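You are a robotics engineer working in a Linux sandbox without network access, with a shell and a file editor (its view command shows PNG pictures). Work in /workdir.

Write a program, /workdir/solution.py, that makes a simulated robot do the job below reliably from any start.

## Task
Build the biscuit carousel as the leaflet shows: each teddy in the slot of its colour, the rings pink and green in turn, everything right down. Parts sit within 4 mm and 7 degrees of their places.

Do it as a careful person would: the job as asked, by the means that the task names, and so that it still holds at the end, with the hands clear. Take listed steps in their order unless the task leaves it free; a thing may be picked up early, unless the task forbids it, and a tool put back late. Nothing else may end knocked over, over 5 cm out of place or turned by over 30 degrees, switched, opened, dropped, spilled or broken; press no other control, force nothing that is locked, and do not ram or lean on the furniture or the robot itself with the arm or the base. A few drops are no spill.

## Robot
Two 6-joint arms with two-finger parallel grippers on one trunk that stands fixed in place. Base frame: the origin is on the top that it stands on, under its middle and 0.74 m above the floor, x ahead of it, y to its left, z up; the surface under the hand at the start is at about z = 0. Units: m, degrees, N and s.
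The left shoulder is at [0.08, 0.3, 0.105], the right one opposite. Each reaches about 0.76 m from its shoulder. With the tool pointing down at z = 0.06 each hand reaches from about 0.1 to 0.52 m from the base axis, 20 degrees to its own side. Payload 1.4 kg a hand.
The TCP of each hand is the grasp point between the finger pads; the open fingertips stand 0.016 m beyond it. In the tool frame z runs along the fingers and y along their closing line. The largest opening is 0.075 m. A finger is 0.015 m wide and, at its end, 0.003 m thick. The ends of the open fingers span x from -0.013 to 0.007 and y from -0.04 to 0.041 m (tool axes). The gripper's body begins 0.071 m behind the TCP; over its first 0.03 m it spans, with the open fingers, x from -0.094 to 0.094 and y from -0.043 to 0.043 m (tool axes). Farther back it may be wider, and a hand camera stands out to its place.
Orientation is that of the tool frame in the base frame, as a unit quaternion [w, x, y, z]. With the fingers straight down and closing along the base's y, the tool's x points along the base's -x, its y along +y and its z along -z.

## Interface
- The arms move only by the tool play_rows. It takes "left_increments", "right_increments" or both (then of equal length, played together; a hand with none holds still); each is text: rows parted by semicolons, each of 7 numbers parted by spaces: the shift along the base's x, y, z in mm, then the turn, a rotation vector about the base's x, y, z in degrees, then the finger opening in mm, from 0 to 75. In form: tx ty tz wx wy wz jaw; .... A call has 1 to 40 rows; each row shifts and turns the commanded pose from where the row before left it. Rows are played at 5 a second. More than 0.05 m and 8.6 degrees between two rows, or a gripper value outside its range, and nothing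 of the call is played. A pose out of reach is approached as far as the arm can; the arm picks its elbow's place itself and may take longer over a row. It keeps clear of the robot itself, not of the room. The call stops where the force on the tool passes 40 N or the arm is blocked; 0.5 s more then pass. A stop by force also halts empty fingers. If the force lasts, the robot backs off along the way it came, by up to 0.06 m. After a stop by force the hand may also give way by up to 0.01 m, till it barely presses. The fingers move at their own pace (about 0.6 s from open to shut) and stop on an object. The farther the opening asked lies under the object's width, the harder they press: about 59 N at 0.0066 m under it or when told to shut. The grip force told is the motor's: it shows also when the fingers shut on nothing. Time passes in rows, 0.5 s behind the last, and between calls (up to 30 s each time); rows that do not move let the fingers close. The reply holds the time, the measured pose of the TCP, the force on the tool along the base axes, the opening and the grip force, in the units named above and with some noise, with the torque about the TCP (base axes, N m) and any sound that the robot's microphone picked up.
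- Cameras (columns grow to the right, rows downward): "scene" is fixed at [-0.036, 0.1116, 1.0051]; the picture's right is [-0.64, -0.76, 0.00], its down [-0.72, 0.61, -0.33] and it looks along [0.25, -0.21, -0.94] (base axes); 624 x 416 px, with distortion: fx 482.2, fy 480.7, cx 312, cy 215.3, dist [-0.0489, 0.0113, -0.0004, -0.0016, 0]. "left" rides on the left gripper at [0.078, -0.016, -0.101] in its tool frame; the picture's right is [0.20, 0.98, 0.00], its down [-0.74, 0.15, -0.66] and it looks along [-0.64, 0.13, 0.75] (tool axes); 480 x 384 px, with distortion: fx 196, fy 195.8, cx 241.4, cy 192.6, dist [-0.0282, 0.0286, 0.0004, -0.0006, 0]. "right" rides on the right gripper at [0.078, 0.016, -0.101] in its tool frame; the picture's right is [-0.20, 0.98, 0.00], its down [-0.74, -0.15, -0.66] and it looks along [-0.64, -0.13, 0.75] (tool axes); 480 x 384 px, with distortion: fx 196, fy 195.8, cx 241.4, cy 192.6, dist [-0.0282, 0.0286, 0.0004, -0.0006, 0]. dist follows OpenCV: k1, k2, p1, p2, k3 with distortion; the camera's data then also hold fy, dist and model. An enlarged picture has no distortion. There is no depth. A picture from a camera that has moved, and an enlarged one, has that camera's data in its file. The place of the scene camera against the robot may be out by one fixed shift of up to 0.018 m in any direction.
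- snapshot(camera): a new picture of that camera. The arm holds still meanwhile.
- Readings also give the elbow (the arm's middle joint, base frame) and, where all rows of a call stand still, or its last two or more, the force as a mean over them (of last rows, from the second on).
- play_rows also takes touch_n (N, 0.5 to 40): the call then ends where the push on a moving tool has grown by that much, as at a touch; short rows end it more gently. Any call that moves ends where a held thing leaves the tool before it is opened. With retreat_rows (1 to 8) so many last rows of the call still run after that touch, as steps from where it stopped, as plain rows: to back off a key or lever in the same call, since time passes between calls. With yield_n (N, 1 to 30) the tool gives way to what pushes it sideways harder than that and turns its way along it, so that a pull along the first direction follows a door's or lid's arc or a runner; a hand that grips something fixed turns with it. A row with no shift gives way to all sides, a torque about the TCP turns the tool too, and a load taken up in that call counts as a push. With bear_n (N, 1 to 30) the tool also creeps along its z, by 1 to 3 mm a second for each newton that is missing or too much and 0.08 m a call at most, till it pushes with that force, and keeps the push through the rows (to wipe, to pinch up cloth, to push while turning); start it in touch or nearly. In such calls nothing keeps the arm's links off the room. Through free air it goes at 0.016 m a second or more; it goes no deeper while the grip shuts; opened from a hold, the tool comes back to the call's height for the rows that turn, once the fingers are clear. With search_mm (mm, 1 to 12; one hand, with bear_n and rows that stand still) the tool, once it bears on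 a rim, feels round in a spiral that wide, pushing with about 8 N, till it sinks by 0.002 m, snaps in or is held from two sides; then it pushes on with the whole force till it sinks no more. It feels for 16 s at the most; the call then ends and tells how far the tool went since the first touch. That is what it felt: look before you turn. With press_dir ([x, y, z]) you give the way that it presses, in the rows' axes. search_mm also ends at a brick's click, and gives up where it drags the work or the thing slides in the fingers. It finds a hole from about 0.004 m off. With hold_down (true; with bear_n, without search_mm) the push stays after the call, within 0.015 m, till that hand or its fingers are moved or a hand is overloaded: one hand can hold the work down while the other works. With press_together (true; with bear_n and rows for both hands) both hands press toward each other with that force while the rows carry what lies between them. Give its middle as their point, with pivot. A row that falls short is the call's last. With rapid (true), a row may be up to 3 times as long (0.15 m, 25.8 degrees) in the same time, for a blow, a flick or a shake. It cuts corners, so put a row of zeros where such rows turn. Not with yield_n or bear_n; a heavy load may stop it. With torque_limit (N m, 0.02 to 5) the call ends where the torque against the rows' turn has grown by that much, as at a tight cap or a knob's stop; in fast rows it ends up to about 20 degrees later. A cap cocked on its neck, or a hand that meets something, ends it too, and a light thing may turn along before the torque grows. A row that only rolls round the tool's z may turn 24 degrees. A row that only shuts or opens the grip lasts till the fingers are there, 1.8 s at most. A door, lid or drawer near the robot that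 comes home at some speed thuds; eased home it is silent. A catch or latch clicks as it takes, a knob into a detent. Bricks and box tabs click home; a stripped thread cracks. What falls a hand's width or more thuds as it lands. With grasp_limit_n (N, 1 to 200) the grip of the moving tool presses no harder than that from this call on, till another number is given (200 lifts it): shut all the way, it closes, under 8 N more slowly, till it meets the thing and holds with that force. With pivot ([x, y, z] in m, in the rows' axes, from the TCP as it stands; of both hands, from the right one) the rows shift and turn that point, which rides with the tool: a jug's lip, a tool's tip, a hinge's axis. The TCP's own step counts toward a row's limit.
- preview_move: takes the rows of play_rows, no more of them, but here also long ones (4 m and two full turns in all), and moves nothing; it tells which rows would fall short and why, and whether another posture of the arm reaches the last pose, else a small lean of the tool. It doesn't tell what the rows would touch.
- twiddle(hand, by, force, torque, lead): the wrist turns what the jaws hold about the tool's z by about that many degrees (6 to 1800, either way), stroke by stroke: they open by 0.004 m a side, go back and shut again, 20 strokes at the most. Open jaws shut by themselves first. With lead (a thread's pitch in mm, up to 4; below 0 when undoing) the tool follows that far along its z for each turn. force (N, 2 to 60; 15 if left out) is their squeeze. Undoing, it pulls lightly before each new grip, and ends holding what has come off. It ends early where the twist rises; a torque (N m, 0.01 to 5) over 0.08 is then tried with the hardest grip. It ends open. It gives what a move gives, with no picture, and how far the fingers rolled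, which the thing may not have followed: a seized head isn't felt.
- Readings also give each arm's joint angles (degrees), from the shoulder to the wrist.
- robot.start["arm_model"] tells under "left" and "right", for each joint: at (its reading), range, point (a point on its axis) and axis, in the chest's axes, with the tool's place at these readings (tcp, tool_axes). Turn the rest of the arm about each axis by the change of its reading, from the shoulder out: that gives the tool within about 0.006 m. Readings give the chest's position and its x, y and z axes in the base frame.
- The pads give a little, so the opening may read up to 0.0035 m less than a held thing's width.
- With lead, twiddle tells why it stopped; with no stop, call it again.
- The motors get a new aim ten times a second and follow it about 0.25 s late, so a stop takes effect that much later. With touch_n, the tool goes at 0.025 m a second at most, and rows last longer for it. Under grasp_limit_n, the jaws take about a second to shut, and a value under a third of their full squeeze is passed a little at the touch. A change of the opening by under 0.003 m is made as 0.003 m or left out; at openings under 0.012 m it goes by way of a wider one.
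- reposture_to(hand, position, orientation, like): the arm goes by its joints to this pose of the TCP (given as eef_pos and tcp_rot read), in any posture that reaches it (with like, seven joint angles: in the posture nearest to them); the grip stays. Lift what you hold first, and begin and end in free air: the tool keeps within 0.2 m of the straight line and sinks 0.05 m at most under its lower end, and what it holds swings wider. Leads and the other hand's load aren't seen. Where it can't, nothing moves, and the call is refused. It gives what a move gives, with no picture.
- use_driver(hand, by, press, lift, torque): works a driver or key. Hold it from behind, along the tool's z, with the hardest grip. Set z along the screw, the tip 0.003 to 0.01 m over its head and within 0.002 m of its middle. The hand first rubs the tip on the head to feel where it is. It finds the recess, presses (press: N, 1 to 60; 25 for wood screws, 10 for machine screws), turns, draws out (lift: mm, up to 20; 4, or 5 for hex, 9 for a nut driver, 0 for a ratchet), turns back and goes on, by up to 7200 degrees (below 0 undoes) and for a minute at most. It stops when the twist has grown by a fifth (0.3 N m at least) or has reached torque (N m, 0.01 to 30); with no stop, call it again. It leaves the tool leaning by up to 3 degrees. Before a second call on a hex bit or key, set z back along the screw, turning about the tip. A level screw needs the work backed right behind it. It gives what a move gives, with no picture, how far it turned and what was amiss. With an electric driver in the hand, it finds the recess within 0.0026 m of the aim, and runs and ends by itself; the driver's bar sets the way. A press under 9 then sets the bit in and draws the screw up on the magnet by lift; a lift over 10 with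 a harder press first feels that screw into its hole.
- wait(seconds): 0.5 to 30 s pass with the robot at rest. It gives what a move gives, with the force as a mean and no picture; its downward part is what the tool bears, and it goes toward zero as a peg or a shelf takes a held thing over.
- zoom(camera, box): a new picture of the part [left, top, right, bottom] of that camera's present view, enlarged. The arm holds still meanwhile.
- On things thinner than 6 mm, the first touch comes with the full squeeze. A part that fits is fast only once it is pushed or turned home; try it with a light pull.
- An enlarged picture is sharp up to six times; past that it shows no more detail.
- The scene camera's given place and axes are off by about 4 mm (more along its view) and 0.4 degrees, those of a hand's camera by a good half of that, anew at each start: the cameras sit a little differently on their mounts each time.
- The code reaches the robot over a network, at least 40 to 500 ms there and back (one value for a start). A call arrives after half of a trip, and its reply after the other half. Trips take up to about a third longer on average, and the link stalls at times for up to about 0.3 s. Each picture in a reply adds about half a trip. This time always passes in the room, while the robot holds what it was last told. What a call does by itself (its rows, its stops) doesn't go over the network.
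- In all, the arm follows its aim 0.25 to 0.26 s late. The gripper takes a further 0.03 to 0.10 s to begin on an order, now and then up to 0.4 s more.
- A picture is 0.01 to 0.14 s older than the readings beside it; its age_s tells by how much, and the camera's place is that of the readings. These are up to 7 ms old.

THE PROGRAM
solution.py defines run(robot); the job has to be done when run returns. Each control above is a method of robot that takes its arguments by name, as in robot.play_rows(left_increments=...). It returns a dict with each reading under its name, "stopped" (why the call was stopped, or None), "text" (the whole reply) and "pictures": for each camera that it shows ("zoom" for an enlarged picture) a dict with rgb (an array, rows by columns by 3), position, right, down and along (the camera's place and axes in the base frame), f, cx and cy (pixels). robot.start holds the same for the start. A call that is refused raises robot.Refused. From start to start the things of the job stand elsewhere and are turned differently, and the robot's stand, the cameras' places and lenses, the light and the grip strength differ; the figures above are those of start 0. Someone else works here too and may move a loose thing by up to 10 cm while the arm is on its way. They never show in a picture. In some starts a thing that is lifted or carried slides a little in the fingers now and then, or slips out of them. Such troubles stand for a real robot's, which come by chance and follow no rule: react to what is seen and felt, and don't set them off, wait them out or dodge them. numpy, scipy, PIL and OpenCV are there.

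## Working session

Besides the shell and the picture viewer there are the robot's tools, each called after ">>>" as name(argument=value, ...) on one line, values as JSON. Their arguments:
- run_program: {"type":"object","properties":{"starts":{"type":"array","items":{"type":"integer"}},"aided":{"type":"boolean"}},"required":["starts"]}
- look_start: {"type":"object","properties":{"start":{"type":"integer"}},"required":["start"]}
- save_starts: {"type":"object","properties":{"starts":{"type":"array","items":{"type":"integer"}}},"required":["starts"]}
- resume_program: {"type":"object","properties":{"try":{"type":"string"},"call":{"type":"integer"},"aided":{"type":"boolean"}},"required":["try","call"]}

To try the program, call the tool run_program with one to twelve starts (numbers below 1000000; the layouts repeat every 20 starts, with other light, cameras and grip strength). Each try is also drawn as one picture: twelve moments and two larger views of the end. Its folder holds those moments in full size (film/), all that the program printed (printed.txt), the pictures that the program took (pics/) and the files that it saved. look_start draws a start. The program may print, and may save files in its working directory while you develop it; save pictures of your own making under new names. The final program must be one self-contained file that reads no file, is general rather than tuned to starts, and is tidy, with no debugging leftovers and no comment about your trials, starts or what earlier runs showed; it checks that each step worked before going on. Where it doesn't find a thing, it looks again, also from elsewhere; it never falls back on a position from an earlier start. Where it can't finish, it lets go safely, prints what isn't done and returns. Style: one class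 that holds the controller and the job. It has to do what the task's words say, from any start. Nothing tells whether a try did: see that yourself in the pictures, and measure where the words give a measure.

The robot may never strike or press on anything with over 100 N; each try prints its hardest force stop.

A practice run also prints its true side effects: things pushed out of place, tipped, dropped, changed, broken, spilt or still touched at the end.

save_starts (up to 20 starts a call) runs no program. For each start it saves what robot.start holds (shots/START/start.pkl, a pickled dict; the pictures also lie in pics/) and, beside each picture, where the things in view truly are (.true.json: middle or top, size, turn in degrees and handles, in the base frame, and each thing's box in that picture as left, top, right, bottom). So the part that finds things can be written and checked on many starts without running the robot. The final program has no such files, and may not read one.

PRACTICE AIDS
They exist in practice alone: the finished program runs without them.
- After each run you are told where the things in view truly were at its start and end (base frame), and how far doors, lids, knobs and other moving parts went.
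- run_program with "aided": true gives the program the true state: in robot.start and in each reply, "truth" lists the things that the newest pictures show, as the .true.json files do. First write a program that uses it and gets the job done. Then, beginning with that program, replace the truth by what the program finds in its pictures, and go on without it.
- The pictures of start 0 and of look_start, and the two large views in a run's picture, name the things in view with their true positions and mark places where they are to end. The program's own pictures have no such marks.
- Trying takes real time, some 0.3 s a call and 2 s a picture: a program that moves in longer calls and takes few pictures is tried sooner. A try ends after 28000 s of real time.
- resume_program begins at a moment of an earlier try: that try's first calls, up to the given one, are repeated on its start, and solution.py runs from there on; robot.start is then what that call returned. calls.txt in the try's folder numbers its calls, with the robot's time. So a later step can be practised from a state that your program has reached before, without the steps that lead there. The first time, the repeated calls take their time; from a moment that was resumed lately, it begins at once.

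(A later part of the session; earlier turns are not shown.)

```bash
cd /workdir; sed -n 1,400p src/e_job.py
```

```text
# ---------------------------------------------------------------- the job

TALLEST = 135
RACK_TOP = 24
LIFT, HOVER, MARGIN, SPARE = 45, 12, 14, 13
GRIP_STIFFNESS, GRIP_STEP = 9, 0.7
TILTS = (0, 12, 24, 35, 45, 58)


class Trouble(Exception):
    """A step did not work."""


@dataclass(eq=False)
class Seat:
    kind: str
    colour: str
    pose: np.ndarray  # in the frame of the carousel's base
    depth: float  # that the part goes down after it has met its slot, hole or dowel
    on: object = None  # the seat of the part that it is sighted by, if that is not the base
    part: Thing = None

    def __str__(self):
        return f'{self.colour} {self.kind}'

    def takes(self, part):
        return (part.kind, part.colour) == (self.kind, self.colour)


def leaflet_steps():
    """The seats of each step, in the leaflet's order."""
    heights = DECK + RING_HEIGHT * np.arange(6)
    corners = [turn(Z, 45 + 90 * k) @ shift(HOLE_RADIUS) for k in range(4)]
    roof = Seat('roof', 'pink', shift(z=heights[5]), DOWEL_TOP - heights[5])
    on_roof = heights[5] + ROOF_PLATE
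    return [
        *([Seat('ring', ('pink', 'green')[k % 2], shift(z=z), DOWEL_TOP - z)] for k, z in enumerate(heights[:5])),
        [Seat('teddy', colour, turn(Z, 90 * k) @ shift(SLOT_RADIUS, 0, DECK - TAB) @ turn(Z, 90), TAB)
         for k, colour in enumerate(SLOT_COLOURS)],
        [Seat('pole', 'red', corner @ shift(z=DECK - POLE_DEPTH), POLE_DEPTH) for corner in corners],
        [roof],
        [Seat('meringue', 'pale', corner @ shift(z=on_roof), DECK - POLE_DEPTH + POLE_LENGTH - on_roof, roof)
         for corner in corners],
        [Seat('heart', 'pink', shift(z=heights[5] + ROOF_HEIGHT - STICK_DEPTH) @ turn(Z, 90), STICK_DEPTH, roof)],
    ]


@dataclass
class Plan:
    cost: float
    arm: Arm
    part: Thing
    seat: Seat
    width: float  # between the fingers
    grasp: np.ndarray  # the tool in the part's frame
    delivery: np.ndarray  # the tool in the base's frame, with the part in its seat
    short: float  # height above the seat at which the part is let go


class CarouselBuilder:
    def __init__(self, robot):
        self.robot = robot
        self.arms = [Arm(name, robot.start) for name in ('left', 'right')]
        self.steps = leaflet_steps()
        self.seats = [seat for step in self.steps for seat in step]
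        self.base = None
        self.loose = []
        self.racks = []
        self.lost = []
        self.surveyed = self.base_in_doubt = False
        self.origin = None
        self.random = np.random.default_rng(0)

    # ------------------------------------------------------------ the room

    def other(self, arm):
        return self.arms[arm is self.arms[0]]

    def painted(self, without=None):
        """The base and the known parts."""
        return [thing for thing in (self.base, *(seat.part for seat in self.seats), *self.loose)
                if thing and thing is not without]

    def things(self):
        return self.painted() + self.racks

    def move_base(self, frame):
        """Takes the base, with all that is on it, to stand where it was seen."""
        change = shift(*frame[:2, 3]) @ turn(Z, heading(frame[:3, 0])) @ inverse(self.base.pose)
        for thing in [self.base, *(seat.part for seat in self.seats if seat.part)]:
            thing.pose = change @ thing.pose

    def robot_bodies(self):
        return [body for arm in self.arms for body in arm.bodies(arm.tool, arm.width)]

    def obstacles(self, arm, without=None, others=None, floor=0):
        """Everything that an arm must keep clear of; the leaflet stands behind the work."""
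        behind = max([400] + [thing.foot[0] + (120 if thing is self.base else 38)
                              for thing in [*self.racks, self.base] if thing])
        other = self.other(arm)
        return Obstacles([
            *(thing for thing in self.things() if thing is not without and thing is not arm.load),
            *(other.bodies(other.tool, WIDEST) if others is None else others),
            fixture(shift(), slab(2000, 2000, -200, floor if self.surveyed else TALLEST)),
            fixture(shift(behind) @ turn(Y, 12) @ shift(200), slab(200, 2000, -100, 1000)),
            fixture(shift(), drum(58, 0, 1000)),
            *(fixture(pose(each.foot), drum(55, 0, 145)) for each in self.arms)])

    # ------------------------------------------------------------ moving

    def play(self, arm, path, in_touch=False):
        """Plays a row for each set of joint readings, leading every joint by its dead band."""
        lead, last, rows = arm.solve(arm.command) - arm.joints, arm.joints, []
        driven = abs(path[-1] - arm.joints) > np.radians(0.3)
        for joints in path:
            moving, way, band = abs(joints - last) > np.radians(0.04), np.sign(joints - last), arm.dead_band(joints)
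            lead = np.where(moving, way * np.clip(way * lead, band, 2 * band), lead)
            last = np.where(moving, joints, last)
            command = arm.tool_at(last + lead)
            step = np.r_[command[:3, 3] - arm.command[:3, 3], np.degrees(to_twist(command @ inverse(arm.command))[3:])]
            cuts = int(max(length(step[:3]) / 48, length(step[3:]) / 8.3)) + 1
            rows += [(*step / cuts, arm.opening)] * cuts
            arm.command = command
        for done in range(0, len(rows), 40):
            self.send(arm, rows[done:done + 40])
        if not in_touch:
            miss = arm.joints - path[-1]
            arm.command = arm.tool_at(last + lead + 0.25 * driven * np.clip(miss, -0.012, 0.012))
            if abs(miss).max() > np.radians(3):
                raise Trouble(f'the {arm.name} arm did not get where it was sent')

    def send(self, arm, rows, **options):
        text = ';'.join(' '.join(f'{value:.3f}' for value in row) for row in rows)
        reply = self.robot.play_rows(**{arm.name + '_increments': text}, **options)
        for each in self.arms:
            each.update(reply)
        if reply['stopped'] or 'out of reach' in reply['text']:
            arm.command = arm.reading
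            raise Trouble(f'the {arm.name} arm stopped: {reply["stopped"] or "out of reach"}')

    def set_fingers(self, arm, *openings):
        arm.opening = openings[-1]
        self.send(arm, [(0, 0, 0, 0, 0, 0, opening) for opening in openings])

    def glide(self, arm, goal, speed=8, in_touch=False):
        """Moves the tool along a straight line, by about `speed` millimetres a row."""
        start = arm.tool
        step = to_twist(inverse(start) @ goal)
        count = int(max(length(step[:3]), length(step[3:]) * 200) / speed) + 2
        path = np.array([arm.joints_for(start @ from_twist(step * share)) for share in eased(count)])
        swing = path[:, 0] - arm.joints[0] - arm.slack
        path[:, 0] += np.where(abs(swing) > np.radians(0.04), np.sign(swing) * BACKLASH, -arm.slack)
        self.play(arm, path, in_touch)

    def route(self, arm, goal):
        """Joint readings at the corners of a clear way to a tool pose, or None."""
        obstacles = self.obstacles(arm, floor=15)
        load = arm.load_points()

        def room(joints):
            tool = arm.true_tool(joints)
            return min(arm.clearance(tool, arm.opening, obstacles, load), MARGIN + 0.4 * arm.room_from_itself(tool))

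        def is_clear(a, b):
            """Near the two ends, a leg may be as tight as they are."""
            count = int(rows_between(arm, nodes[a], nodes[b]) * 2.5) + 1
            early, late = (min(rooms[end] - 1.5, MARGIN) for end in (a, b))
            return all(room(nodes[a] + (nodes[b] - nodes[a]) * k / count) > min(MARGIN, early + 2 * k, late + 2 * (count - k))
                       for k in self.random.permutation(np.arange(1, count)))

        def offer(stations):
            for joints in stations:
                if room_to_turn(joints) > 1 and room(joints) > min(MARGIN, min(rooms[:2]) + 5):
                    nodes.append(joints)
                    rooms.append(room(joints))

        nodes = [arm.joints, arm.joints_for(goal)]
        rooms, known = [room(joints) for joints in nodes], {}
        for tool, joints in zip((arm.tool, goal), nodes[:2]):
            inward = unit((arm.foot - tool[:3, 3]) * (1, 1, 0))
            offer(arm.joints_for(pose(back * inward + up * Z) @ tool)
                  for up, back in ((25, 0), (55, 0), (100, 0), (40, 40), (100, 50), (150, 120)))
            offer([arm.joints_for(self.tucked(arm, np.degrees(joints[0])))])
        for _ in range(4):
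            tools = np.array([arm.tool_at(joints)[:3, 3] for joints in nodes])
            costs = 40 + length(tools - tools[:, None]) + 60 * length(np.array(nodes) - np.array(nodes)[:, None])
            while way := cheapest_way(costs, [leg for leg, clear in known.items() if not clear]):
                for leg in zip(way, way[1:]):
                    if leg not in known:
                        known[leg] = known[leg[::-1]] = is_clear(*leg)
                    if not known[leg]:
                        break
                else:
                    return [nodes[k] for k in way[1:]]
            ends = np.array(nodes)[self.random.integers(len(nodes), size=(2, 30))]
            offer(ends[0] + (ends[1] - ends[0]) * self.random.random((30, 1)) + self.random.normal(0, 0.2, (30, 6)))
        return None

    def try_travel(self, arm, goal):
        """Takes the tool to a pose if there is a clear way; the other arm makes room if it has to."""
        other = self.other(arm)
        taken = arm.clearance(goal, arm.opening, Obstacles(other.bodies(other.tool, WIDEST))) < MARGIN
        corners = None if taken else self.route(arm, goal)
        if corners is None and not other.load and self.park(other):
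            corners = self.route(arm, goal)
        if corners:
            self.follow(arm, corners)
        return bool(corners)

    def travel(self, arm, goal):
        if not self.try_travel(arm, goal):
            raise Trouble(f'there is no clear way for the {arm.name} arm')

    def follow(self, arm, corners):
        path = []
        for start, end in zip([arm.joints, *corners], corners):
            path += [start + (end - start) * share for share in eased(int(rows_between(arm, start, end)) + 2)]
        self.play(arm, path)

    @staticmethod
    def tucked(arm, azimuth):
        return pose(arm.foot) @ turn(Z, azimuth) @ shift(210, 0, 250) @ pointing(0, 35)

    def park(self, arm):
        corners = self.route(arm, self.tucked(arm, np.sign(arm.foot[1]) * 30))
        if corners:
            self.follow(arm, corners)
        return bool(corners)

    # ------------------------------------------------------------ looking

    def look(self, arm, centre, radius):
        """An enlarged picture of a ball of space, by one hand's camera."""
        camera = arm.camera_at(arm.tool)
        corners = camera.project(centre + radius * np.r_[np.eye(3), -np.eye(3)] @ camera.pose[:3, :3].T)
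        half = camera.size / 2 * np.clip((np.ptp(corners, axis=0) / camera.size).max(), 1 / 6, 0.6)
        middle = np.clip((corners.min(0) + corners.max(0)) / 2, half, camera.size - half)
        reply = self.robot.zoom(camera=arm.name, box=[round(value) for value in (*middle - half, *middle + half)])
        picture = reply['pictures']['zoom']
        arm.read(picture_pose(picture) @ inverse(arm.mount))
        return View(picture, arm.camera_at(arm.tool).pose, self.robot_bodies())

    def viewpoints(self, arm, target, distances, elevations, rolls=(0,)):
        """Tool poses within reach from which the hand's camera has a target in front of the fingers."""
        for azimuth, distance, elevation, roll in product(range(-120, 121, 15), distances, elevations, rolls):
            sight = pointing(azimuth, 90 - elevation)
            tool = (pose(target - distance * sight[:3, 2]) @ sight @ turn(Z, roll) @ turn(Y, 12)
                    @ pose(-arm.mount[:3, 3]))
            if room_to_turn(arm.joints_for(tool)) > 3 and arm.room_from_itself(tool) > 5:
                yield tool

    def go_and_look(self, target, radius, arms=None):
        """Looks at a place from a clear viewpoint that is picked with some chance in it."""
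        options = [(length(apply(tool, arm.mount[:3, 3]) - target) + 150 * length(arm.joints_for(tool)[4:])
                    + 0.3 * length(arm.foot - target) + 80 * self.random.random(), arm, tool) for arm in arms or self.arms
                   for tool in self.viewpoints(arm, target, (300, 370, 450, 550), (35, 50, 65))]
        for _, arm, tool in sorted(options, key=first):
            if arm.clearance(tool, arm.opening, self.obstacles(arm, others=[])) > 25 and self.try_travel(arm, tool):
                return arm, self.look(arm, target, radius)
        raise Trouble('no viewpoint within reach')

    def find_base(self, arm, view, centre, radius):
        """The base as a sharp picture shows it to an arm that may be far off in its reckoning, or None."""
        def settle(start):
            base.pose = start
            freedom = Freedom(base, pose(base.foot + DECK * Z), spread(20, 20, 20, 5, 5, 5))
            mounted = [Thing(seat.kind, seat.colour, start @ seat.pose) for seat in self.seats if seat.part]
            result = fit([view], [base], [freedom], mounted, (8, 5, 3, 2, 1.2, 0.8))
            return result.share(base), view, base.pose, freedom.frame, result.information

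        base = Thing('base', 'white', np.eye(4))
        for _ in range(2):
            found = [(0,)]
            for height in (0, -25, 25):
                found += map(settle, view.search(base, shift(z=height), centre, radius, 1))
                share, *sighting = max(found, key=first)
                if share > 0.65:
                    return sighting
            if share < 0.3:
                break
            centre, radius = apply(sighting[1], DECK * Z), 50
            view = self.look(arm, centre, 95)
        return None

    def calibrate(self):
        """Finds the base, and each arm's errors from how the base looks in different postures."""
        sightings = []
        for attempt in range(6):
            centre = np.array([330, (-80, -300, 140)[attempt % 3], 0])
            if self.sight_base(*self.go_and_look(centre, 260), centre, 300, sightings):
                break
        else:
            raise Trouble('the base is not to be found')
        for arm in self.arms:
            self.park(self.other(arm))
            obstacles = self.obstacles(arm)
            tools = [tool for tool in self.viewpoints(arm, self.base.foot + DECK * Z, (270, 340, 420, 500),
                                                      (30, 45, 60, 75), (-70, 0, 70))
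                     if arm.clearance(tool, arm.opening, obstacles) > 35]
            postures = np.array([arm.joints_for(tool) for tool in tools])
            novelty = -length(postures[:, 4:])
            for attempt in range(14):
                seen = [joints for each, joints, *_ in sightings if each is arm]
                if len(seen) >= 9:
                    break
                pick = np.argmax(novelty)
                novelty = np.minimum(novelty if attempt else np.inf, length(postures - postures[pick]))
                self.travel(arm, tools[pick])
                view = self.look(arm, self.base.foot + DECK * Z, 100 if len(seen) > 2 else 130)
                self.sight_base(arm, view, self.base.foot, 130, sightings)

    def sight_base(self, arm, view, centre, radius, sightings):
        """Adds a sighting of the base to the calibration, if a picture shows it."""
        sighting = self.find_base(arm, view, centre, radius)
        if sighting is None:
            return False
        view, seen, frame, information = sighting
        doubt = np.linalg.inv(information) + np.diag(spread(0.7, 0.7, 0.7, 0.13, 0.13, 0.13) ** 2)
        sightings.append((arm, arm.joints, arm.slack, inverse(view.pose) @ seen, inverse(frame) @ seen,
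                          np.linalg.cholesky(np.linalg.inv(doubt)).T))
        self.solve_errors(sightings, seen)
        return True

    def solve_errors(self, sightings, guess):
        """Solves for the arms' errors and the base's place; at rest, each hand is about where it is read."""
        def unpacked(values):
            return (shift(*values[:2]) @ turn(Z, values[2]),
                    dict(zip(self.arms, USUAL_ERRORS + values[3:].reshape(2, -1) * ERROR_SPREAD)))

        def residuals(values):
            base, errors = unpacked(values)
            misfits = [values[3:], *((arm.true_tool(arm.home, 0, errors[arm]) - arm.tool_at(arm.home))[:3, 3] / 2.5
                                     for arm in self.arms)]
            for arm, joints, slack, in_camera, in_frame, weight in sightings:
                camera = arm.true_tool(joints, slack, errors[arm]) @ arm.mount @ from_twist(errors[arm][10:16])
                misfits.append(weight @ to_twist(in_frame @ inverse(camera @ in_camera) @ base @ inverse(in_frame)))
            return np.concatenate(misfits)

        start = np.r_[guess[:2, 3], heading(guess[:3, 0]), *((arm.errors - USUAL_ERRORS) / ERROR_SPREAD for arm in self.arms)]
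        base, errors = unpacked(least_squares(residuals, start, method='lm', max_nfev=200).x)
        self.base = Thing('base', 'white', base)
        for arm in self.arms:
            arm.errors = errors[arm]

    # ------------------------------------------------------------ finding the parts

    @staticmethod
    def rack_under(thing):
        """The piece of rack that a part stands in, if it does."""
        halves = {'teddy': (39, 35), 'pole': (24, 35), 'heart': (24, 35)}.get(thing.kind)
        return [fixture(shift(*thing.foot[:2]), slab(*halves, 0, RACK_TOP))] if halves else []

    def settle_part(self, thing, view, others, aside=()):
        """Fits a part that rests about where it is thought to be, and tells how like it the picture is."""
        kind, aside = KINDS[thing.kind], [copy(each) for each in aside]

        def settle(leeway, reaches):
            doubts = [Freedom(each, pose(thing.centre), spread(1.2, 1.2, 1.2, 0.3, 0.3, 0.3)) for each in aside]
            return fit([view, *aside], [thing], [Freedom(thing, pose(thing.foot), leeway), *doubts],
                       others + self.rack_under(thing), reaches)

        thing.pose = shift(z=kind.rest_height - thing.foot[2]) @ thing.pose
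        rise, lean, yaw = kind.leeway
        result = settle(spread(10, 10, rise, lean, lean, yaw), (5, 2.5, 1.2, 0.8))
        if thing.kind == 'ring' and angle(thing.pose[:3, 2], Z) < 7:
            thing.pose = pose(thing.foot)
            result = settle(spread(5, 5, 3, 0.3, 0.3, 0.01), (2, 1))
        contrast = np.mean([each.contrasts(thing, np.zeros((1, 3)), others) for each in (view, *aside)])
        return (result.share(thing) + contrast) / 2

    def candidates(self, view, kind, colour, centre, radius, count, known):
        """Parts of one sort that a picture may show around a centre."""
        rest = shift(z=KINDS[kind].rest_height)
        probe = Thing(kind, colour, rest)
        return [Thing(kind, colour, start) for start in view.search(probe, rest, centre, radius, count, known)]

    def missing(self):
        """How many parts of each sort are still needed and not known, the large ones first."""
        needed = Counter((seat.kind, seat.colour) for seat in self.seats if not seat.part)
        needed -= Counter((part.kind, part.colour) for part in self.loose)
        return sorted(needed.items(), key=lambda item: list(KINDS).index(item[0][0]))

    def take_stock(self, arm, view, centre, radius):
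        """Adds the missing parts that a picture shows and a closer picture bears out."""
        for (kind, colour), count in self.missing():
            found = [(self.settle_part(thing, view, self.painted()), thing)
                     for thing in self.candidates(view, kind, colour, centre, radius, 4 * count + 3, self.painted())]
            for likeness, thing in sorted(found, key=first, reverse=True)[:2 * count + 1]:
                known, middle = self.painted(), thing.centre[None]
                if (count and likeness > KINDS[kind].likeness - 0.1 and Obstacles(known).distances(middle)[0] > 18
                        and view.first_hits(view.project(middle), known)[0][0] < 0
                        and self.settle_part(thing, self.look(arm, thing.centre, thing.shape.radius + 15), known)
                        > KINDS[kind].likeness):
                    self.loose.append(thing)
                    self.racks += self.rack_under(thing)
                    count -= 1

    def survey(self, seat):
        """Looks over the table from ever new viewpoints: at first for all parts, later until a seat's part is known."""
        tiles = [np.array([x, self.base.foot[1] + y, 0]) for x, y in (
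```

```bash
cd /workdir; sed -n 400,800p src/e_job.py; cat harness.py; cat full_dev.py
```

```text
        tiles = [np.array([x, self.base.foot[1] + y, 0]) for x, y in (
            (400, 240), (330, -240), (240, 260), (150, 90), (330, 450), (170, -130), (330, -450), (130, 400))]
        eager = len(self.lost) + (0 if self.surveyed else len(tiles) + 3)
        tiles, self.lost = [*self.lost * 2, *tiles * 3], []
        for k, centre in enumerate(tiles):
            if not self.missing() or k >= eager and any(map(seat.takes, self.loose)):
                break
            with suppress(Trouble):
                self.take_stock(*self.go_and_look(centre + 30 * Z, 170), centre, 200)
        self.surveyed = True

    def find_base_again(self):
        for _ in range(6):
            sighting = self.find_base(*self.go_and_look(self.base.centre, 190), self.base.foot, 130)
            if sighting:
                self.base_in_doubt = False
                return self.move_base(sighting[1])
        raise Trouble('the base is not to be found')

    def lose(self, part):
        self.loose.remove(part)
        self.lost.append(part.foot * (1, 1, 0))

    def locate(self, part, view, aside=()):
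        """Fits a loose part anew to a close picture, and for its distance to pictures from aside."""
        others = self.painted(without=part)
        tries = [Thing(part.kind, part.colour, part.pose),
                 *self.candidates(view, part.kind, part.colour, part.foot, 24, 4, [])]
        likeness, best = max(((self.settle_part(thing, view, others, aside), thing) for thing in tries), key=first)
        if likeness < KINDS[part.kind].likeness - 0.2 or length(best.foot - part.foot) > 30:
            self.lose(part)
            raise Trouble(f'the {part} is not where it was')
        part.pose = view.topped(best) if part.kind == 'pole' else best.pose

    # ------------------------------------------------------------ planning

    @staticmethod
    def awkwardness(arm, tool, width, rise, obstacles):
        """How tight a tool pose and the way straight up from it are for the arm; infinite if they can't be had."""
        tools, opening = [shift(z=height) @ tool for height in np.linspace(0, rise, int(rise / 25) + 2)], round(width + SPARE)
        joints = arm.joints_for(tool)
        turning = min(room_to_turn(joints), room_to_turn(arm.joints_for(tools[-1])))
        if turning < 4 or apply(tool, arm.mount[:3, 3])[2] < 32 or apply(tool, gripper_points(opening))[:, 2].min() < 1.5:
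            return np.inf
        cramped = -min(arm.room_from_itself(tool), arm.room_from_itself(tools[-1]), 0)
        room = min(arm.clearance(each, opening, obstacles) for each in tools)
        strain = abs(joints[4:]) @ (1, 0.6) + (length(tool[:3, 3] - arm.foot) / 420) ** 3
        tightness = 30 / (np.clip(room, 1.5, 25) + 1) + 8 * max(1.5 - room, 0)
        failures = sum((apart(tool, failed) < (130, 12)).all() for failed in arm.failed_at)
        return tightness + 30 / (turning + 2) + strain + cramped + 4 * failures if room > -3 and cramped < 25 else np.inf

    @staticmethod
    def grasps(kind):
        """Grips, each with the tool poses in a part's frame that it allows."""
        for grip, tilt in product(kind.grips, TILTS):
            tips = 7 * np.cos(np.radians(tilt)) + 6 * np.sin(np.radians(tilt))
            for bearing in grip.bearings:
                yield grip, shift(z=max(grip.height, grip.floor + tips + 2.5)) @ pointing(bearing, tilt) @ inverse(PAD)

    @staticmethod
    def approach_height(part, grasp):
        """How far above its grasp the fingers are well clear of a part."""
        return max(LIFT, apply(part.pose, part.shape.triangles)[..., 2].max() - (part.pose @ grasp)[2, 3] + 35)

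    def delivery(self, arm, seat, grasp, width, obstacles):
        """The easiest way to seat a part that is held by a grasp: its cost, the tool's pose and the fall that is left."""
        tools = [seat.pose @ spun @ grasp for spun in KINDS[seat.kind].turns]
        return min(((self.awkwardness(arm, shift(z=short) @ self.base.pose @ tool, width, seat.depth + HOVER - short, obstacles)
                     + short / 2, tool, short) for tool in tools for short in ((0, 8, 16, 24) if seat.depth > 50 else (0,))),
                   key=first)

    def plans(self, seat):
        """Each arm's easiest way to bring a fitting part to a seat, the better one first."""
        kind, best = KINDS[seat.kind], []
        parts = list(filter(seat.takes, self.loose))
        for arm in [arm for arm in self.arms if arm.load] or self.arms:
            around, plans = {part: self.obstacles(arm, part, [], -100) for part in [None, *parts]}, []
            if arm.load:
                cost, *delivery = self.delivery(arm, seat, inverse(arm.load_pose), arm.width, around[None])
                plans.append(Plan(cost, arm, arm.load, seat, arm.width, inverse(arm.load_pose), *delivery))
            for grip, grasp in [] if arm.load else self.grasps(kind):
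                placing, *delivery = self.delivery(arm, seat, grasp, grip.width, around[None])
                placing += grip.penalty + abs(angle(grasp[:3, 2], -Z) - 20) / 30
                for part, spun in product(parts, kind.turns if placing < np.inf else []):
                    picking = self.awkwardness(arm, part.on_top @ spun @ grasp, grip.width,
                                               self.approach_height(part, spun @ grasp), around[part])
                    plans.append(Plan(picking + placing, arm, part, seat, grip.width, spun @ grasp, *delivery))
            best += sorted(plans, key=lambda plan: plan.cost)[:1]
        return sorted((plan for plan in best if plan.cost < np.inf), key=lambda plan: plan.cost)

    def anchor(self, seat):
        """What a seat is sighted by, and that thing's place on the base."""
        return (seat.on.part, seat.on.pose) if seat.on else (self.base, np.eye(4))

    def watching_posts(self, plan):
        """The poses from which the free hand best sees the part go in, across the carrying hand's own sight."""
        arm, watcher = plan.arm, self.other(plan.arm)
        seated = self.base.pose @ plan.delivery
        hovering = shift(z=plan.seat.depth + HOVER) @ seated
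        held, anchor = Thing(plan.part.kind, plan.part.colour, hovering @ inverse(plan.grasp)), self.anchor(plan.seat)[0]
        bodies = arm.bodies(hovering, plan.width)
        obstacles = self.obstacles(watcher, others=[
            body for tool in (hovering, seated, shift(z=LIFT) @ plan.part.pose @ plan.grasp) for body in arm.bodies(tool, WIDEST)])
        target = (held.centre + anchor.centre) / 2
        posts = [(0, None)] * 3
        for k, tool in enumerate([watcher.tool, *self.viewpoints(watcher, target, (290, 370, 460, 560), (22, 35, 50))]):
            camera = watcher.camera_at(tool)
            sight = target - camera.pose[:3, 3]
            worth = (0.4 + abs(unit(sight) @ hovering[:3, 1])) / (900 + length(sight)) * (1 if k else 1.25)
            if worth > posts[-1][0] and watcher.clearance(tool, WIDEST, obstacles) > 20:
                scene = [held, *self.things(), *bodies, *watcher.bodies(tool, WIDEST)]
                for thing in (held, anchor):
                    worth *= len(camera.edges(thing, scene, 60)[0]) / max(len(camera.edges(thing, (), 60)[0]), 35)
                posts = sorted([*posts, (worth, tool)], key=lambda item: -item[0])[:3]
        return [tool for _, tool in posts if tool is not None]

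    def take_post(self, watcher, posts):
        for post in posts:
            if length(post[:3, 3] - watcher.tool[:3, 3]) < 10 or self.try_travel(watcher, post):
                return post
        return None

    # ------------------------------------------------------------ handling

    def home_in(self, arm, goal, point, tolerance, speed=8):
        """Glides to a pose, and again while a point of the tool is further beside its place than the tolerance."""
        for _ in range(4):
            self.glide(arm, goal, speed)
            miss = apply(arm.tool, point) - apply(goal, point)
            if length(miss * (1, 1, 0.25)) < tolerance:
                break

    def grip(self, arm, part, width):
        """Shuts the fingers by small steps until they press; they take such steps only from a wider opening."""
        squeeze = KINDS[part.kind].squeeze
        for step in range(7):
            opening = max(width - squeeze / GRIP_STIFFNESS - step * GRIP_STEP, 0)
            self.set_fingers(arm, *[arm.width + 3.5] * min(step, 1), opening)
            if arm.squeeze > 0.55 * squeeze:
                return
        self.lose(part)
        raise Trouble(f'the fingers did not meet the {part}')

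    @staticmethod
    def check_hold(arm):
        if arm.squeeze < 1:
            raise Trouble(f'the {arm.load} has left the fingers')

    def go_beside(self, arm, part, above):
        """Goes near a pose above a part, but turned round the part to see it from another side."""
        obstacles, pivot = self.obstacles(arm, others=[]), pose(part.centre)
        tools = [(self.awkwardness(arm, tool, arm.opening, 0, obstacles) - abs(yaw) / 8 + rise / 20, tool)
                 for yaw, rise in product((-40, -30, -20, 20, 30, 40), (0, 25, 50))
                 for tool in [shift(z=rise) @ pivot @ turn(Z, yaw) @ inverse(pivot) @ above]
                 if arm.clearance(tool, arm.opening, obstacles) > MARGIN]
        cost, tool = min([(np.inf, None), *tools], key=first)
        return cost < 20 and self.try_travel(arm, tool)

    def pick(self, plan):
        arm, part, period = plan.arm, plan.part, KINDS[plan.part.kind].period
        planned, hold, rise = part.pose, apply(plan.grasp, PAD[:3, 3]), self.approach_height(part, plan.grasp)

        def measure(aside):
            view = self.look(arm, (part.centre + apply(part.pose, hold)) / 2, min(part.shape.radius + 22, 85))
            self.locate(part, view, aside)
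            return view

        def grasp(height):
            return shift(z=height) @ aligned(part.pose, planned, period) @ plan.grasp

        self.set_fingers(arm, plan.width + SPARE)
        aside = [measure([])] if self.go_beside(arm, part, grasp(rise)) else []
        self.travel(arm, grasp(rise))
        measure(aside)
        self.glide(arm, grasp(rise - 8))
        self.glide(arm, grasp(HOVER))
        measure(aside)
        self.home_in(arm, grasp(0), PAD[:3, 3], 1.5, speed=5)
        self.grip(arm, part, plan.width)
        self.origin = arm.tool
        arm.load, arm.load_pose = part, inverse(arm.tool) @ aligned(part.pose, planned, period)
        arm.load_pose[1, 3] -= apply(arm.load_pose, hold)[1]
        self.glide(arm, shift(z=LIFT) @ arm.tool)
        self.check_hold(arm)

    def sight(self, seat, part, arm):
        """Measures a part and what it goes on from both hands; gives the base's frame and the part's share of edges."""
        anchor, place = self.anchor(seat)
        corners = np.concatenate([apply(thing.pose, thing.shape.triangles[thing.shape.paints > 0, 0]) for thing in (part, anchor)])
        centre = (corners.min(0) + corners.max(0)) / 2
        views = [self.look(each, centre, length(corners - centre).max()) for each in (arm, self.other(arm))]
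        seen = Thing(anchor.kind, anchor.colour, anchor.pose)
        others = [thing for thing in self.things() if thing is not anchor and thing is not part]
        wobble, pad = KINDS[part.kind].wobble, arm.tool @ PAD

        def settle(start, reaches):
            part.pose = start
            freedoms = [Freedom(part, pad, spread(3, 1, 3, wobble * 0.7, wobble, wobble * 0.7)) if part is arm.load else
                        Freedom(part, pose(part.centre), spread(4, 4, 4, wobble, wobble, wobble)),
                        Freedom(seen, pose(seen.centre), spread(4, 4, 3, 1, 1, 1.5)),
                        Freedom(views[1], pose(centre), spread(3, 3, 3, 0.5, 0.5, 0.5))]
            result = fit(views, [part, seen], freedoms, others, reaches)
            return result.share(part), result.share(seen), part.pose, seen.pose

        best = settle(part.pose, (7, 4, 2.5, 1.2, 0.8))
        if part is arm.load:
            start = slid(views, part, pad, 8 * wobble, [seen, *others])
            if (apart(start @ pose(part.shape.centre), part.pose @ pose(part.shape.centre)) > (2.5, 4)).any():
                best = max(best, settle(start, (2.5, 1.2, 0.8)), key=lambda item: item[0] + 0.03 * (item is best))
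        share, anchor_share, part.pose, seen.pose = best
        if anchor_share < 0.4:
            self.base_in_doubt = True
            raise Trouble(f'the {anchor.kind} is not where it was')
        frame = seen.pose @ inverse(place)
        if length(frame[:2, 3] - self.base.foot[:2]) > 5 or angle(frame[:3, 0], self.base.pose[:3, 0]) > 3:
            self.move_base(frame)
        return frame, share

    def aim(self, plan):
        """The tool pose that puts the held part in its seat, as the cameras see both now."""
        arm, part = plan.arm, plan.part
        self.check_hold(arm)
        frame, share = self.sight(plan.seat, part, arm)
        if share < 0.25:
            raise Trouble(f'the {part} is not to be seen in the fingers')
        arm.load_pose = inverse(arm.tool) @ part.pose
        like = frame @ plan.delivery @ arm.load_pose
        return aligned(frame @ plan.seat.pose, like, KINDS[part.kind].period) @ inverse(arm.load_pose)

    def insert(self, plan, nudge):
        """Lowers the held part into its seat, and tells whether it is seen to be down."""
        arm, depth = plan.arm, plan.seat.depth
        goal = self.aim(plan)
        if (apart(goal, self.base.pose @ plan.delivery) > (14, 10)).any():
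            raise Trouble(f'the {plan.part} lies otherwise in the fingers than planned')
        self.glide(arm, shift(z=depth + 7) @ goal, 4)
        goal = self.aim(plan)
        self.home_in(arm, shift(*nudge, depth + 4) @ goal, arm.load_pose[:3, 3], 1, 3)
        for height in [depth - 14] * int(depth > 30) + [plan.short - 2]:
            self.glide(arm, shift(z=height) @ goal, 4, in_touch=True)
            if arm.tool[2, 3] - goal[2, 3] > height + 8:
                break
        goal = self.aim(plan)
        return arm.tool[2, 3] - goal[2, 3] < plan.short + 5

    def place(self, plan):
        arm, part, seat = plan.arm, plan.part, plan.seat
        for attempt in range(4):
            if self.insert(plan, self.random.normal(0, min(attempt, 1.5), 2)):
                break
            self.glide(arm, shift(z=seat.pose[2, 3] + seat.depth + HOVER - part.foot[2]) @ arm.tool, in_touch=True)
        else:
            raise Trouble(f'the {part} does not go in')
        self.set_fingers(arm, plan.width + SPARE)
        arm.load = None
        self.loose.remove(part)
        seat.part, part.pose = part, aligned(self.base.pose @ seat.pose, part.pose, KINDS[part.kind].period)
        self.glide(arm, shift(z=seat.depth + HOVER + 15 - plan.short) @ arm.tool)

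    def inspect(self, seat, arm):
        """Checks that a part that was let go sits in its seat."""
        part = seat.part
        seen = Thing(part.kind, part.colour, part.pose)
        seat.part = None
        try:
            frame, share = self.sight(seat, seen, arm)
        finally:
            seat.part = part
        middle = pose(part.shape.centre)
        off = apart(aligned(frame @ seat.pose, seen.pose, KINDS[part.kind].period) @ middle, seen.pose @ middle)
        return off

    def ordered(self, step):
        """A step's seats, those far from the robot first."""
        return sorted(step, key=lambda seat: -apply(self.base.pose, seat.pose[:3, 3])[0])

    def fill(self, seat):
        plans = self.plans(seat)
        if not plans:
            raise Trouble(f'no arm can bring a {seat} to its seat')
        plan, posts = next(((plan, posts) for plan in plans if (posts := self.watching_posts(plan))), (plans[0], []))
        arm, watcher = plan.arm, self.other(plan.arm)
        if watcher.opening != WIDEST:
            self.set_fingers(watcher, WIDEST)
        post = self.take_post(watcher, posts)
        try:
            if not arm.load:
                self.pick(plan)
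            self.travel(arm, shift(z=seat.depth + HOVER) @ self.base.pose @ plan.delivery)
            self.take_post(watcher, posts if post is None else [post, *posts])
            self.place(plan)
        except Trouble:
            arm.failed_at.append(arm.tool)
            raise
        self.inspect(seat, arm)

    def complete(self, seat):
        for arm in self.arms:
            arm.failed_at.clear()
        for _ in range(6):
            try:
                if self.base_in_doubt:
                    self.find_base_again()
                if not seat.part:
                    self.survey(seat)
                    self.fill(seat)
                return
            except Trouble as trouble:
                print(f'Trying again: {trouble}.')
                self.recover()
        raise Trouble(f'the {seat} could not be placed')

    def recover(self):
        """Takes both hands straight up into free air, and the empty ones out of the way."""
        for arm in self.arms:
            if arm.load and arm.squeeze < 1:
                self.lose(arm.load)
                arm.load = None
            with suppress(Trouble):
                if not arm.load:
                    self.set_fingers(arm, min(arm.width + 6, WIDEST))
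                self.lift_clear(arm)
        for arm in self.arms:
            with suppress(Trouble):
                if not arm.load:
                    self.park(arm)

    def lift_clear(self, arm):
        for _ in range(7):
            higher = shift(z=20) @ arm.tool
            if (arm.clearance(arm.tool, arm.opening, self.obstacles(arm, others=[], floor=60), arm.load_points()) > 8
                    or room_to_turn(arm.joints_for(higher)) < 1):
                break
            self.glide(arm, higher, in_touch=True)

    def rise(self):
        for arm in self.arms:
            self.glide(arm, pose(arm.tool[:3, 3] + (-5, 0, 50)) @ pointing(0, 15), speed=15)
            self.follow(arm, [arm.joints_for(self.tucked(arm, 0))])

    def build(self):
        self.rise()
        self.calibrate()
        for step in self.steps:
            for seat in self.ordered(step):
                self.complete(seat)
        for arm in self.arms:
            self.park(arm)


def eased(count):
    """Shares of a way for so many rows, slow at both ends."""
    return (1 - np.cos(np.arange(1, count + 1) * np.pi / count)) / 2


def cheapest_way(costs, blocked):
    """The nodes from node 0 to node 1 that cost least without the blocked legs; empty if there is no way."""
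    for leg in blocked:
        costs[leg] = 0
    previous, way = dijkstra(costs, indices=1, return_predecessors=True)[1], [0]
    while way[-1] > 1 or len(way) == 1:
        way.append(previous[way[-1]])
    return way if way[-1] == 1 else []


def rows_between(arm, start, end):
    step = to_twist(inverse(arm.tool_at(start)) @ arm.tool_at(end))
    return max(length(step[:3]) / 25, np.degrees(max(length(step[3:]), abs(end - start).max())) / 4.5)


def run(robot):
    CarouselBuilder(robot).build()
"""dev harness: logs robot calls and views"""
import pickle, time, traceback, glob, numpy as np, cv2
import carousel as C, dv
from carousel import *
from dv import show
class Logged:
    def __init__(s,robot): s.r=robot; s.start=robot.start; s.Refused=robot.Refused; s.log=[]; s.t=0; s.n=0; s.truth=None; s.last={}
    def __getattr__(s,name):
        f=getattr(s.r,name)
        def g(**kw):
            r=f(**kw); s.n+=1; s.t=r.get('time_s',s.t); s.truth=r.get('truth',s.truth)
            if name!='zoom': s.last=r
            if r.get('stopped'): print('   STOPPED',r['stopped'])
            for line in r['text'].split('\n'):
                if 'sound' in line.lower() or 'heard' in line.lower(): print('   SOUND',line[:200])
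            for k in r:
                if 'reach' in k and name=='play_rows': print('   SHORT',k,r[k])
            s.log.append(dict(name=name,kw=kw,r={k:v for k,v in r.items() if k!='pictures'})); return r
        return g
def brief(ts): return [(t.kind,t.colour,t.pose.copy()) for t in ts if t.kind not in('fixture','arm')]
class Dev(C.CarouselBuilder):
    def __init__(s,robot,resume=None):
        if resume:
            st=pickle.load(open(glob.glob('/workdir/runs/%s*/state_%d.pkl'%resume)[0],'rb')); start=st.pop('start0'); s.__dict__.update(st); s.robot=Logged(robot); s.robot.n=resume[1]; s.robot.start=start
            for t in s.things():
                if t.kind!='fixture': t.shape=shape_of(t.kind,t.colour)
            for a in s.arms: a.__dict__.setdefault('failed_at',[]); a.__dict__.setdefault('squeeze',0)
            for a,b in zip(s.seats,[x for y in leaflet_steps() for x in y]): a.pose,a.depth=b.pose,b.depth
        else: super().__init__(Logged(robot))
        s.views=[]; s.moves=[]; s.t0=time.time(); s.tag=''
        fit0=C.fit
        def fit(views,things,freedoms,others=(),*a,**k):
            r=fit0(views,things,freedoms,others,*a,**k); s.lastfit=(views,things,others,r); s.fits=getattr(s,'fits',[])[-3:]+[r]; return r
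        C.fit=fit
    def say(s,*a): print('[%d t%.0f]'%(s.robot.n,s.robot.t),*a,flush=True)
    def checkpoint(s):
        st={k:v for k,v in s.__dict__.items() if k not in('robot','views','moves','lastfit','fits')}; st['start0']=s.robot.start
        pickle.dump(st,open('state_%d.pkl'%s.robot.n,'wb')); s.say('checkpoint')
    def play(s,arm,path,in_touch=False):
        q0=arm.joints; l0=arm.solve(arm.command)-q0
        try: super().play(arm,path,in_touch)
        finally: s.moves.append(dict(n=s.robot.n,arm=arm.name,q0=q0,l0=l0,path=np.array(path),q=arm.joints,touch=in_touch))
    def glide(s,arm,goal,speed=8,in_touch=False):
        a=arm.tool; super().glide(arm,goal,speed,in_touch)
        if arm.load and speed<8: s.say('  glide',(goal[:3,3]-a[:3,3]).round(1),'miss',(apply(arm.tool,arm.load_pose[:3,3])-apply(goal,arm.load_pose[:3,3])).round(1),'F',s.robot.last[arm.name+'_force'],'sq',arm.squeeze)
    def look(s,arm,centre,radius):
        view=super().look(arm,centre,radius)
        view.rec=dict(n=s.robot.n,arm=arm.name,tag=s.tag,pose=view.pose,f=view.focal,c=view.middle,rgb=cv2.imencode('.png',view.rgb)[1],joints=arm.joints,slack=arm.slack,centre=centre,radius=radius,
            errors=arm.errors,tools=[(a.tool,a.width) for a in s.arms],things=brief(s.things()),racks=[(r.pose,r.shape.blocks[0]) for r in s.racks],truth=s.robot.truth)
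        s.views.append(view.rec); return view
    def true(s,thing):
        T=[t for t in s.robot.truth or [] if thing.kind in t['name']]
        if not T: return ''
        t=min(T,key=lambda t:length(np.array(t['centre'])*1000-thing.centre)); return 'TRUE %s yaw %s tilt %s'%(np.array(t['centre'])*1000,t['yaw'],t['tilt'])
    def locate(s,part,view,aside=()):
        was=part.pose; s.best=0
        try: super().locate(part,view,aside)
        finally:
            s.say(' locate v%d'%(len(s.views)-1),part.kind,'like %.2f'%s.best,part.centre.round(1),'moved',show(inverse(was)@part.pose),s.true(part)); view.rec['fitted']=(view.pose,brief([part]))
    def settle_part(s,*a):
        r=super().settle_part(*a); s.best=max(getattr(s,'best',0),r); a[0].likes=getattr(a[0],'likes',[])+[round(r,2)]
        if len(a[0].likes)==2: s.checked=getattr(s,'checked',[])+[a[0]]; a[1].rec['fitted']=(a[1].pose,brief([a[0]]))
        return r
    def err(s,p):
        import lay
        T=[np.array(t['centre'])*1000 for v in s.views[-1:]+s.views[:40] for t in v['truth'] or [] if p.kind in t['name']]
        return min([length(t-p.centre) for t in T]+[999])
    def take_stock(s,arm,view,*a):
        n=len(s.loose); k=len(s.views)-1; s.checked=[]; super().take_stock(arm,view,*a); view.rec['fitted']=(view.pose,brief(s.loose[n:]))
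        s.say('stock v%d'%k,*['%s%s %s %s e%.0f;'%('' if p in s.loose else 'NO ',p.kind,' '.join(map(str,p.likes)),p.foot[:2].round(),s.err(p)) for p in s.checked])
    def calibrate(s):
        super().calibrate(); s.say('CAL',show(s.base.pose),s.true(s.base),*['\n   %s %s'%(np.degrees(a.errors[:6]).round(1),a.errors[16:19].round()) for a in s.arms])
    def move_base(s,f):
        s.say('MOVEBASE',show(inverse(s.base.pose)@f),s.true(s.base)); super().move_base(f)
    def sight(s,seat,part,arm):
        was=part.pose; r=None; s.fits=[]; s.lastfit=None
        try: r=super().sight(seat,part,arm); return r
        finally:
          if s.lastfit:
            views,things,others,res=s.lastfit; F=arm.tool@PAD if part is arm.load else pose(part.centre)
            for v in views: v.rec['fitted']=(v.pose,brief(things))
            s.say(' sight v%d'%(len(s.views)-2),part.kind,*['%.2f/%d %.2f/%d;'%(q.share(things[0]),q.expected[things[0]],q.share(things[1]),q.expected[things[1]]) for q in s.fits],'part',show(inverse(F)@part.pose@inverse(was)@F),'base',r and show(inverse(s.base.pose)@r[0]),s.true(part))
    def grip(s,arm,*a):
        n=s.robot.n; super().grip(arm,*a); s.say(' held width %.1f force %s steps %d'%(arm.width,arm.squeeze,s.robot.n-n))
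    def watching_posts(s,p):
        r=super().watching_posts(p); s.say('PLAN',p.seat,p.arm.name,'cost %.0f tilt %.0f width %d short %d posts %d'%(p.cost,angle(p.grasp[:3,2],-Z),p.width,p.short,len(r))); s.tag=str(p.seat); return r
    def aim(s,p):
        g=super().aim(p); s.say('   above',(apply(p.arm.tool,p.arm.load_pose[:3,3])-apply(g,p.arm.load_pose[:3,3])).round(1)); return g
    def complete(s,seat):
        s.checkpoint(); super().complete(seat)
    def survey(s,seat):
        n=s.robot.n; super().survey(seat)
        if s.robot.n>n+10: s.checkpoint()
    def recover(s):
        s.say('RECOVER',[(a.name,str(a.load),a.squeeze,round(a.width,1)) for a in s.arms]); super().recover()
    def inspect(s,*a):
        r=super().inspect(*a); s.say(' INSPECT',np.round(r,1)); return r
    def save(s): pickle.dump(dict(start=s.robot.start,log=s.robot.log,views=s.views,moves=s.moves,errors=[a.errors for a in s.arms]),open('log.pkl','wb'))
_init=C.View.__init__
def init(self,picture,*a,**k): _init(self,picture,*a,**k); self.rgb=picture['rgb']
C.View.__init__=init
def main(robot,f,resume=None,cls=Dev):
    import sys,contextlib
    with open('dev.txt','w') as out, contextlib.redirect_stdout(out):
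        d=cls(robot,resume)
        try: f(d)
        except Exception: print(traceback.format_exc()[-1500:])
        finally: d.say('real %.0f s'%(time.time()-d.t0)); d.save()
    print('placed',sum(bool(s.part) for s in d.seats),'retries',open('dev.txt').read().count('Trying again'),'real %.0f'%(time.time()-d.t0))
import sys; sys.path.insert(0,'/workdir')
from harness import *
def run(robot): main(robot,lambda d:d.build())
```

```bash
cd /workdir; cat ed.py dv.py lg.py an15.py; ls runs | tail -22; ls runs/028_start0*/
```

```text
def sub(path,a,b):
    s=open(path).read(); assert s.count(a)==1,(path,s.count(a),a[:60]); open(path,'w').write(s.replace(a,b))
def between(path,a,b,new):
    s=open(path).read(); i=s.index(a); j=s.index(b,i); open(path,'w').write(s[:i]+new+s[j:])
A,B,V,D,J=['src/'+n+'.py' for n in('a_geometry','b_shapes','c_vision','d_arm','e_job')]
"""dev drawing helpers for carousel views"""
import numpy as np, cv2, pickle
import carousel as C
from mont import montage
np.set_printoptions(precision=2,suppress=True,linewidth=170)
def picpose(p):
    R=np.c_[p['right'],p['down'],p['along']]; u,_,v=np.linalg.svd(R); return C.pose(np.array(p['position'])*1000,u@v)
def overlay(view,things,others=(),up=1,crop=None,gamma=0.7,match=True):
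    im=(255*(np.clip(view.colours,0,255)/255.)**gamma).astype(np.uint8)
    im=cv2.resize(im,None,fx=up,fy=up,interpolation=cv2.INTER_CUBIC)
    for t in things:
        P,n,pa=view.edges(t,[*things,*others,*view.robot])
        if not len(P): continue
        uv=view.project(C.apply(t.pose,P)); sc=view.scale(t.centre); off,found=view.match(uv,n,pa,max(2,0.8*sc)); noise=np.hypot(0.4,0.2*sc)
        for u,o,f in zip(uv,off,found):
            col=(0,255,255) if (f and abs(o)<2.5*noise) or not match else (255,0,0)
            q=(u+0.5)*up-0.5; cv2.circle(im,(int(q[0]*16),int(q[1]*16)),14,col,-1,cv2.LINE_AA,4)
    if crop is not None:
        c=((view.project(crop[0])+0.5)*up).astype(int); r=crop[1]
        im=cv2.copyMakeBorder(im,r,r,r,r,cv2.BORDER_CONSTANT); c=np.clip(c,0,view.size*up).astype(int); im=im[c[1]:c[1]+2*r,c[0]:c[0]+2*r]
    return im
def show(T): v=C.to_twist(T); return np.r_[v[:3],np.degrees(v[3:])].round(1)
def load(run):
    import glob
    return pickle.load(open(glob.glob(f'/workdir/runs/{run}*/log.pkl')[0],'rb'))
def mkview(L,k,robot=True):
    v=L['views'][k]; rgb=cv2.imdecode(v['rgb'],1)
    view=C.View(dict(rgb=rgb,f=v['f'],cx=v['c'][0],cy=v['c'][1]),v['pose']); view.rgb=rgb
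    if robot:
        for name,(tool,w) in zip(('left','right'),v['tools']): view.robot+=C.Arm(name,L['start']).bodies(tool,w)
    return view
def raw(L,ks,cols=4,scale=1,name='m'):
    ks=[k for k in ks if k<len(L['views'])]
    montage([cv2.imdecode(L['views'][k]['rgb'],1) for k in ks],cols,name,['%d n%d %s %s'%(k,L['views'][k]['n'],L['views'][k]['arm'][0],L['views'][k]['tag']) for k in ks],scale)
def fitted(run,ks,cols=3,up=1,name='m',dots=True):
    L=load(run) if isinstance(run,str) else run; ims=[]; ks=[k for k in ks if k<len(L['views'])]
    for k in ks:
        r=L['views'][k]; v=mkview(L,k); P,T=r.get('fitted',(v.pose,[])); v.pose=P; T=[C.Thing(*t) for t in T]
        others=[o for o in (C.Thing(*t) for t in r['things']) if not any(o.kind==t.kind and C.length(o.centre-t.centre)<15 for t in T)]
        ims.append(overlay(v,T if dots else [],others,up=up)[::-1,::-1])
    montage(ims,cols,name,['%d n%d %s'%(k,L['views'][k]['n'],L['views'][k]['arm'][0]) for k in ks])
import dv,sys,numpy as np
def calls(L,a,b,off=0):
    for n in range(a,b+1):
        e=L['log'][n-1-off]
        if e['name']=='zoom': print(n,'zoom'); continue
        k=[k for k in e['kw'] if 'incr' in k][0]; s=k.split('_')[0]; rows=np.array([[float(x) for x in r.split()] for r in e['kw'][k].split(';')]); r=e['r']
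        print(n,s[0],len(rows),'sum',rows[:,:3].sum(0).round(1),'jaw',rows[[0,-1],6],'pos',np.array(r[s+'_eef_pos'])*1000,'w',round(r[s+'_gripper_width']*1000,1),'sq',r[s+'_grasp_force'],'F',r[s+'_force'],r['stopped'] and r['stopped'][:60] or '')
if __name__=='__main__':
    L=dv.load(sys.argv[1])
    for a in sys.argv[2:]: calls(L,*map(int,a.split('-')))
import sys,pickle,numpy as np,dv,lay
from carousel import *
def get(run):
    L=dv.load(run); d=CarouselBuilder(type('R',(),dict(start=L['start']))); S=[]
    class No(Exception): pass
    def look(*a): raise No
    d.look=look
    for k,r in enumerate(L['views']):
        if r['radius'] not in (260,130,100,95): break
        arm=d.arms[r['arm']=='right']; arm.joints,arm.slack=r['joints'],r['slack']; v=dv.mkview(L,k); v.pose=arm.camera_at(arm.tool).pose
        try: d.sight_base(arm,v,r['centre'] if d.base is None else d.base.foot,300 if d.base is None else 130,S)
        except No: pass
    return d,S
if __name__=='__main__':
  for run in sys.argv[1:]:
    d,S=get(run); print(run,dv.show(d.base.pose),lay.truth(int(run.split('start')[1])%20)['carousel base'][0][:2])
    for a,q,sl,ic,f,w in S: print(a.name[0],np.degrees(q).round(),dv.show(inverse(d.base.pose@shift(z=DECK))@a.camera_at(a.true_tool(q,sl)).pose@ic@shift(z=DECK)))
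    d.solve_errors(S,d.base.pose); print(dv.show(d.base.pose))
015_start4
016_start4
017_start4
018_start4
019_start4
020_start4
021_start4
022_start4
023_start4
024_start4
025_start0
025_start1
025_start2
026_start4
027_start0
027_start1
028_start0
028_start1
028_start2
028_start3
029_start3
030_start3
calls.txt
film
film.png
log.pkl
pics
printed.txt
solution.py
state_156.pkl
state_184.pkl
state_228.pkl
state_44.pkl
```

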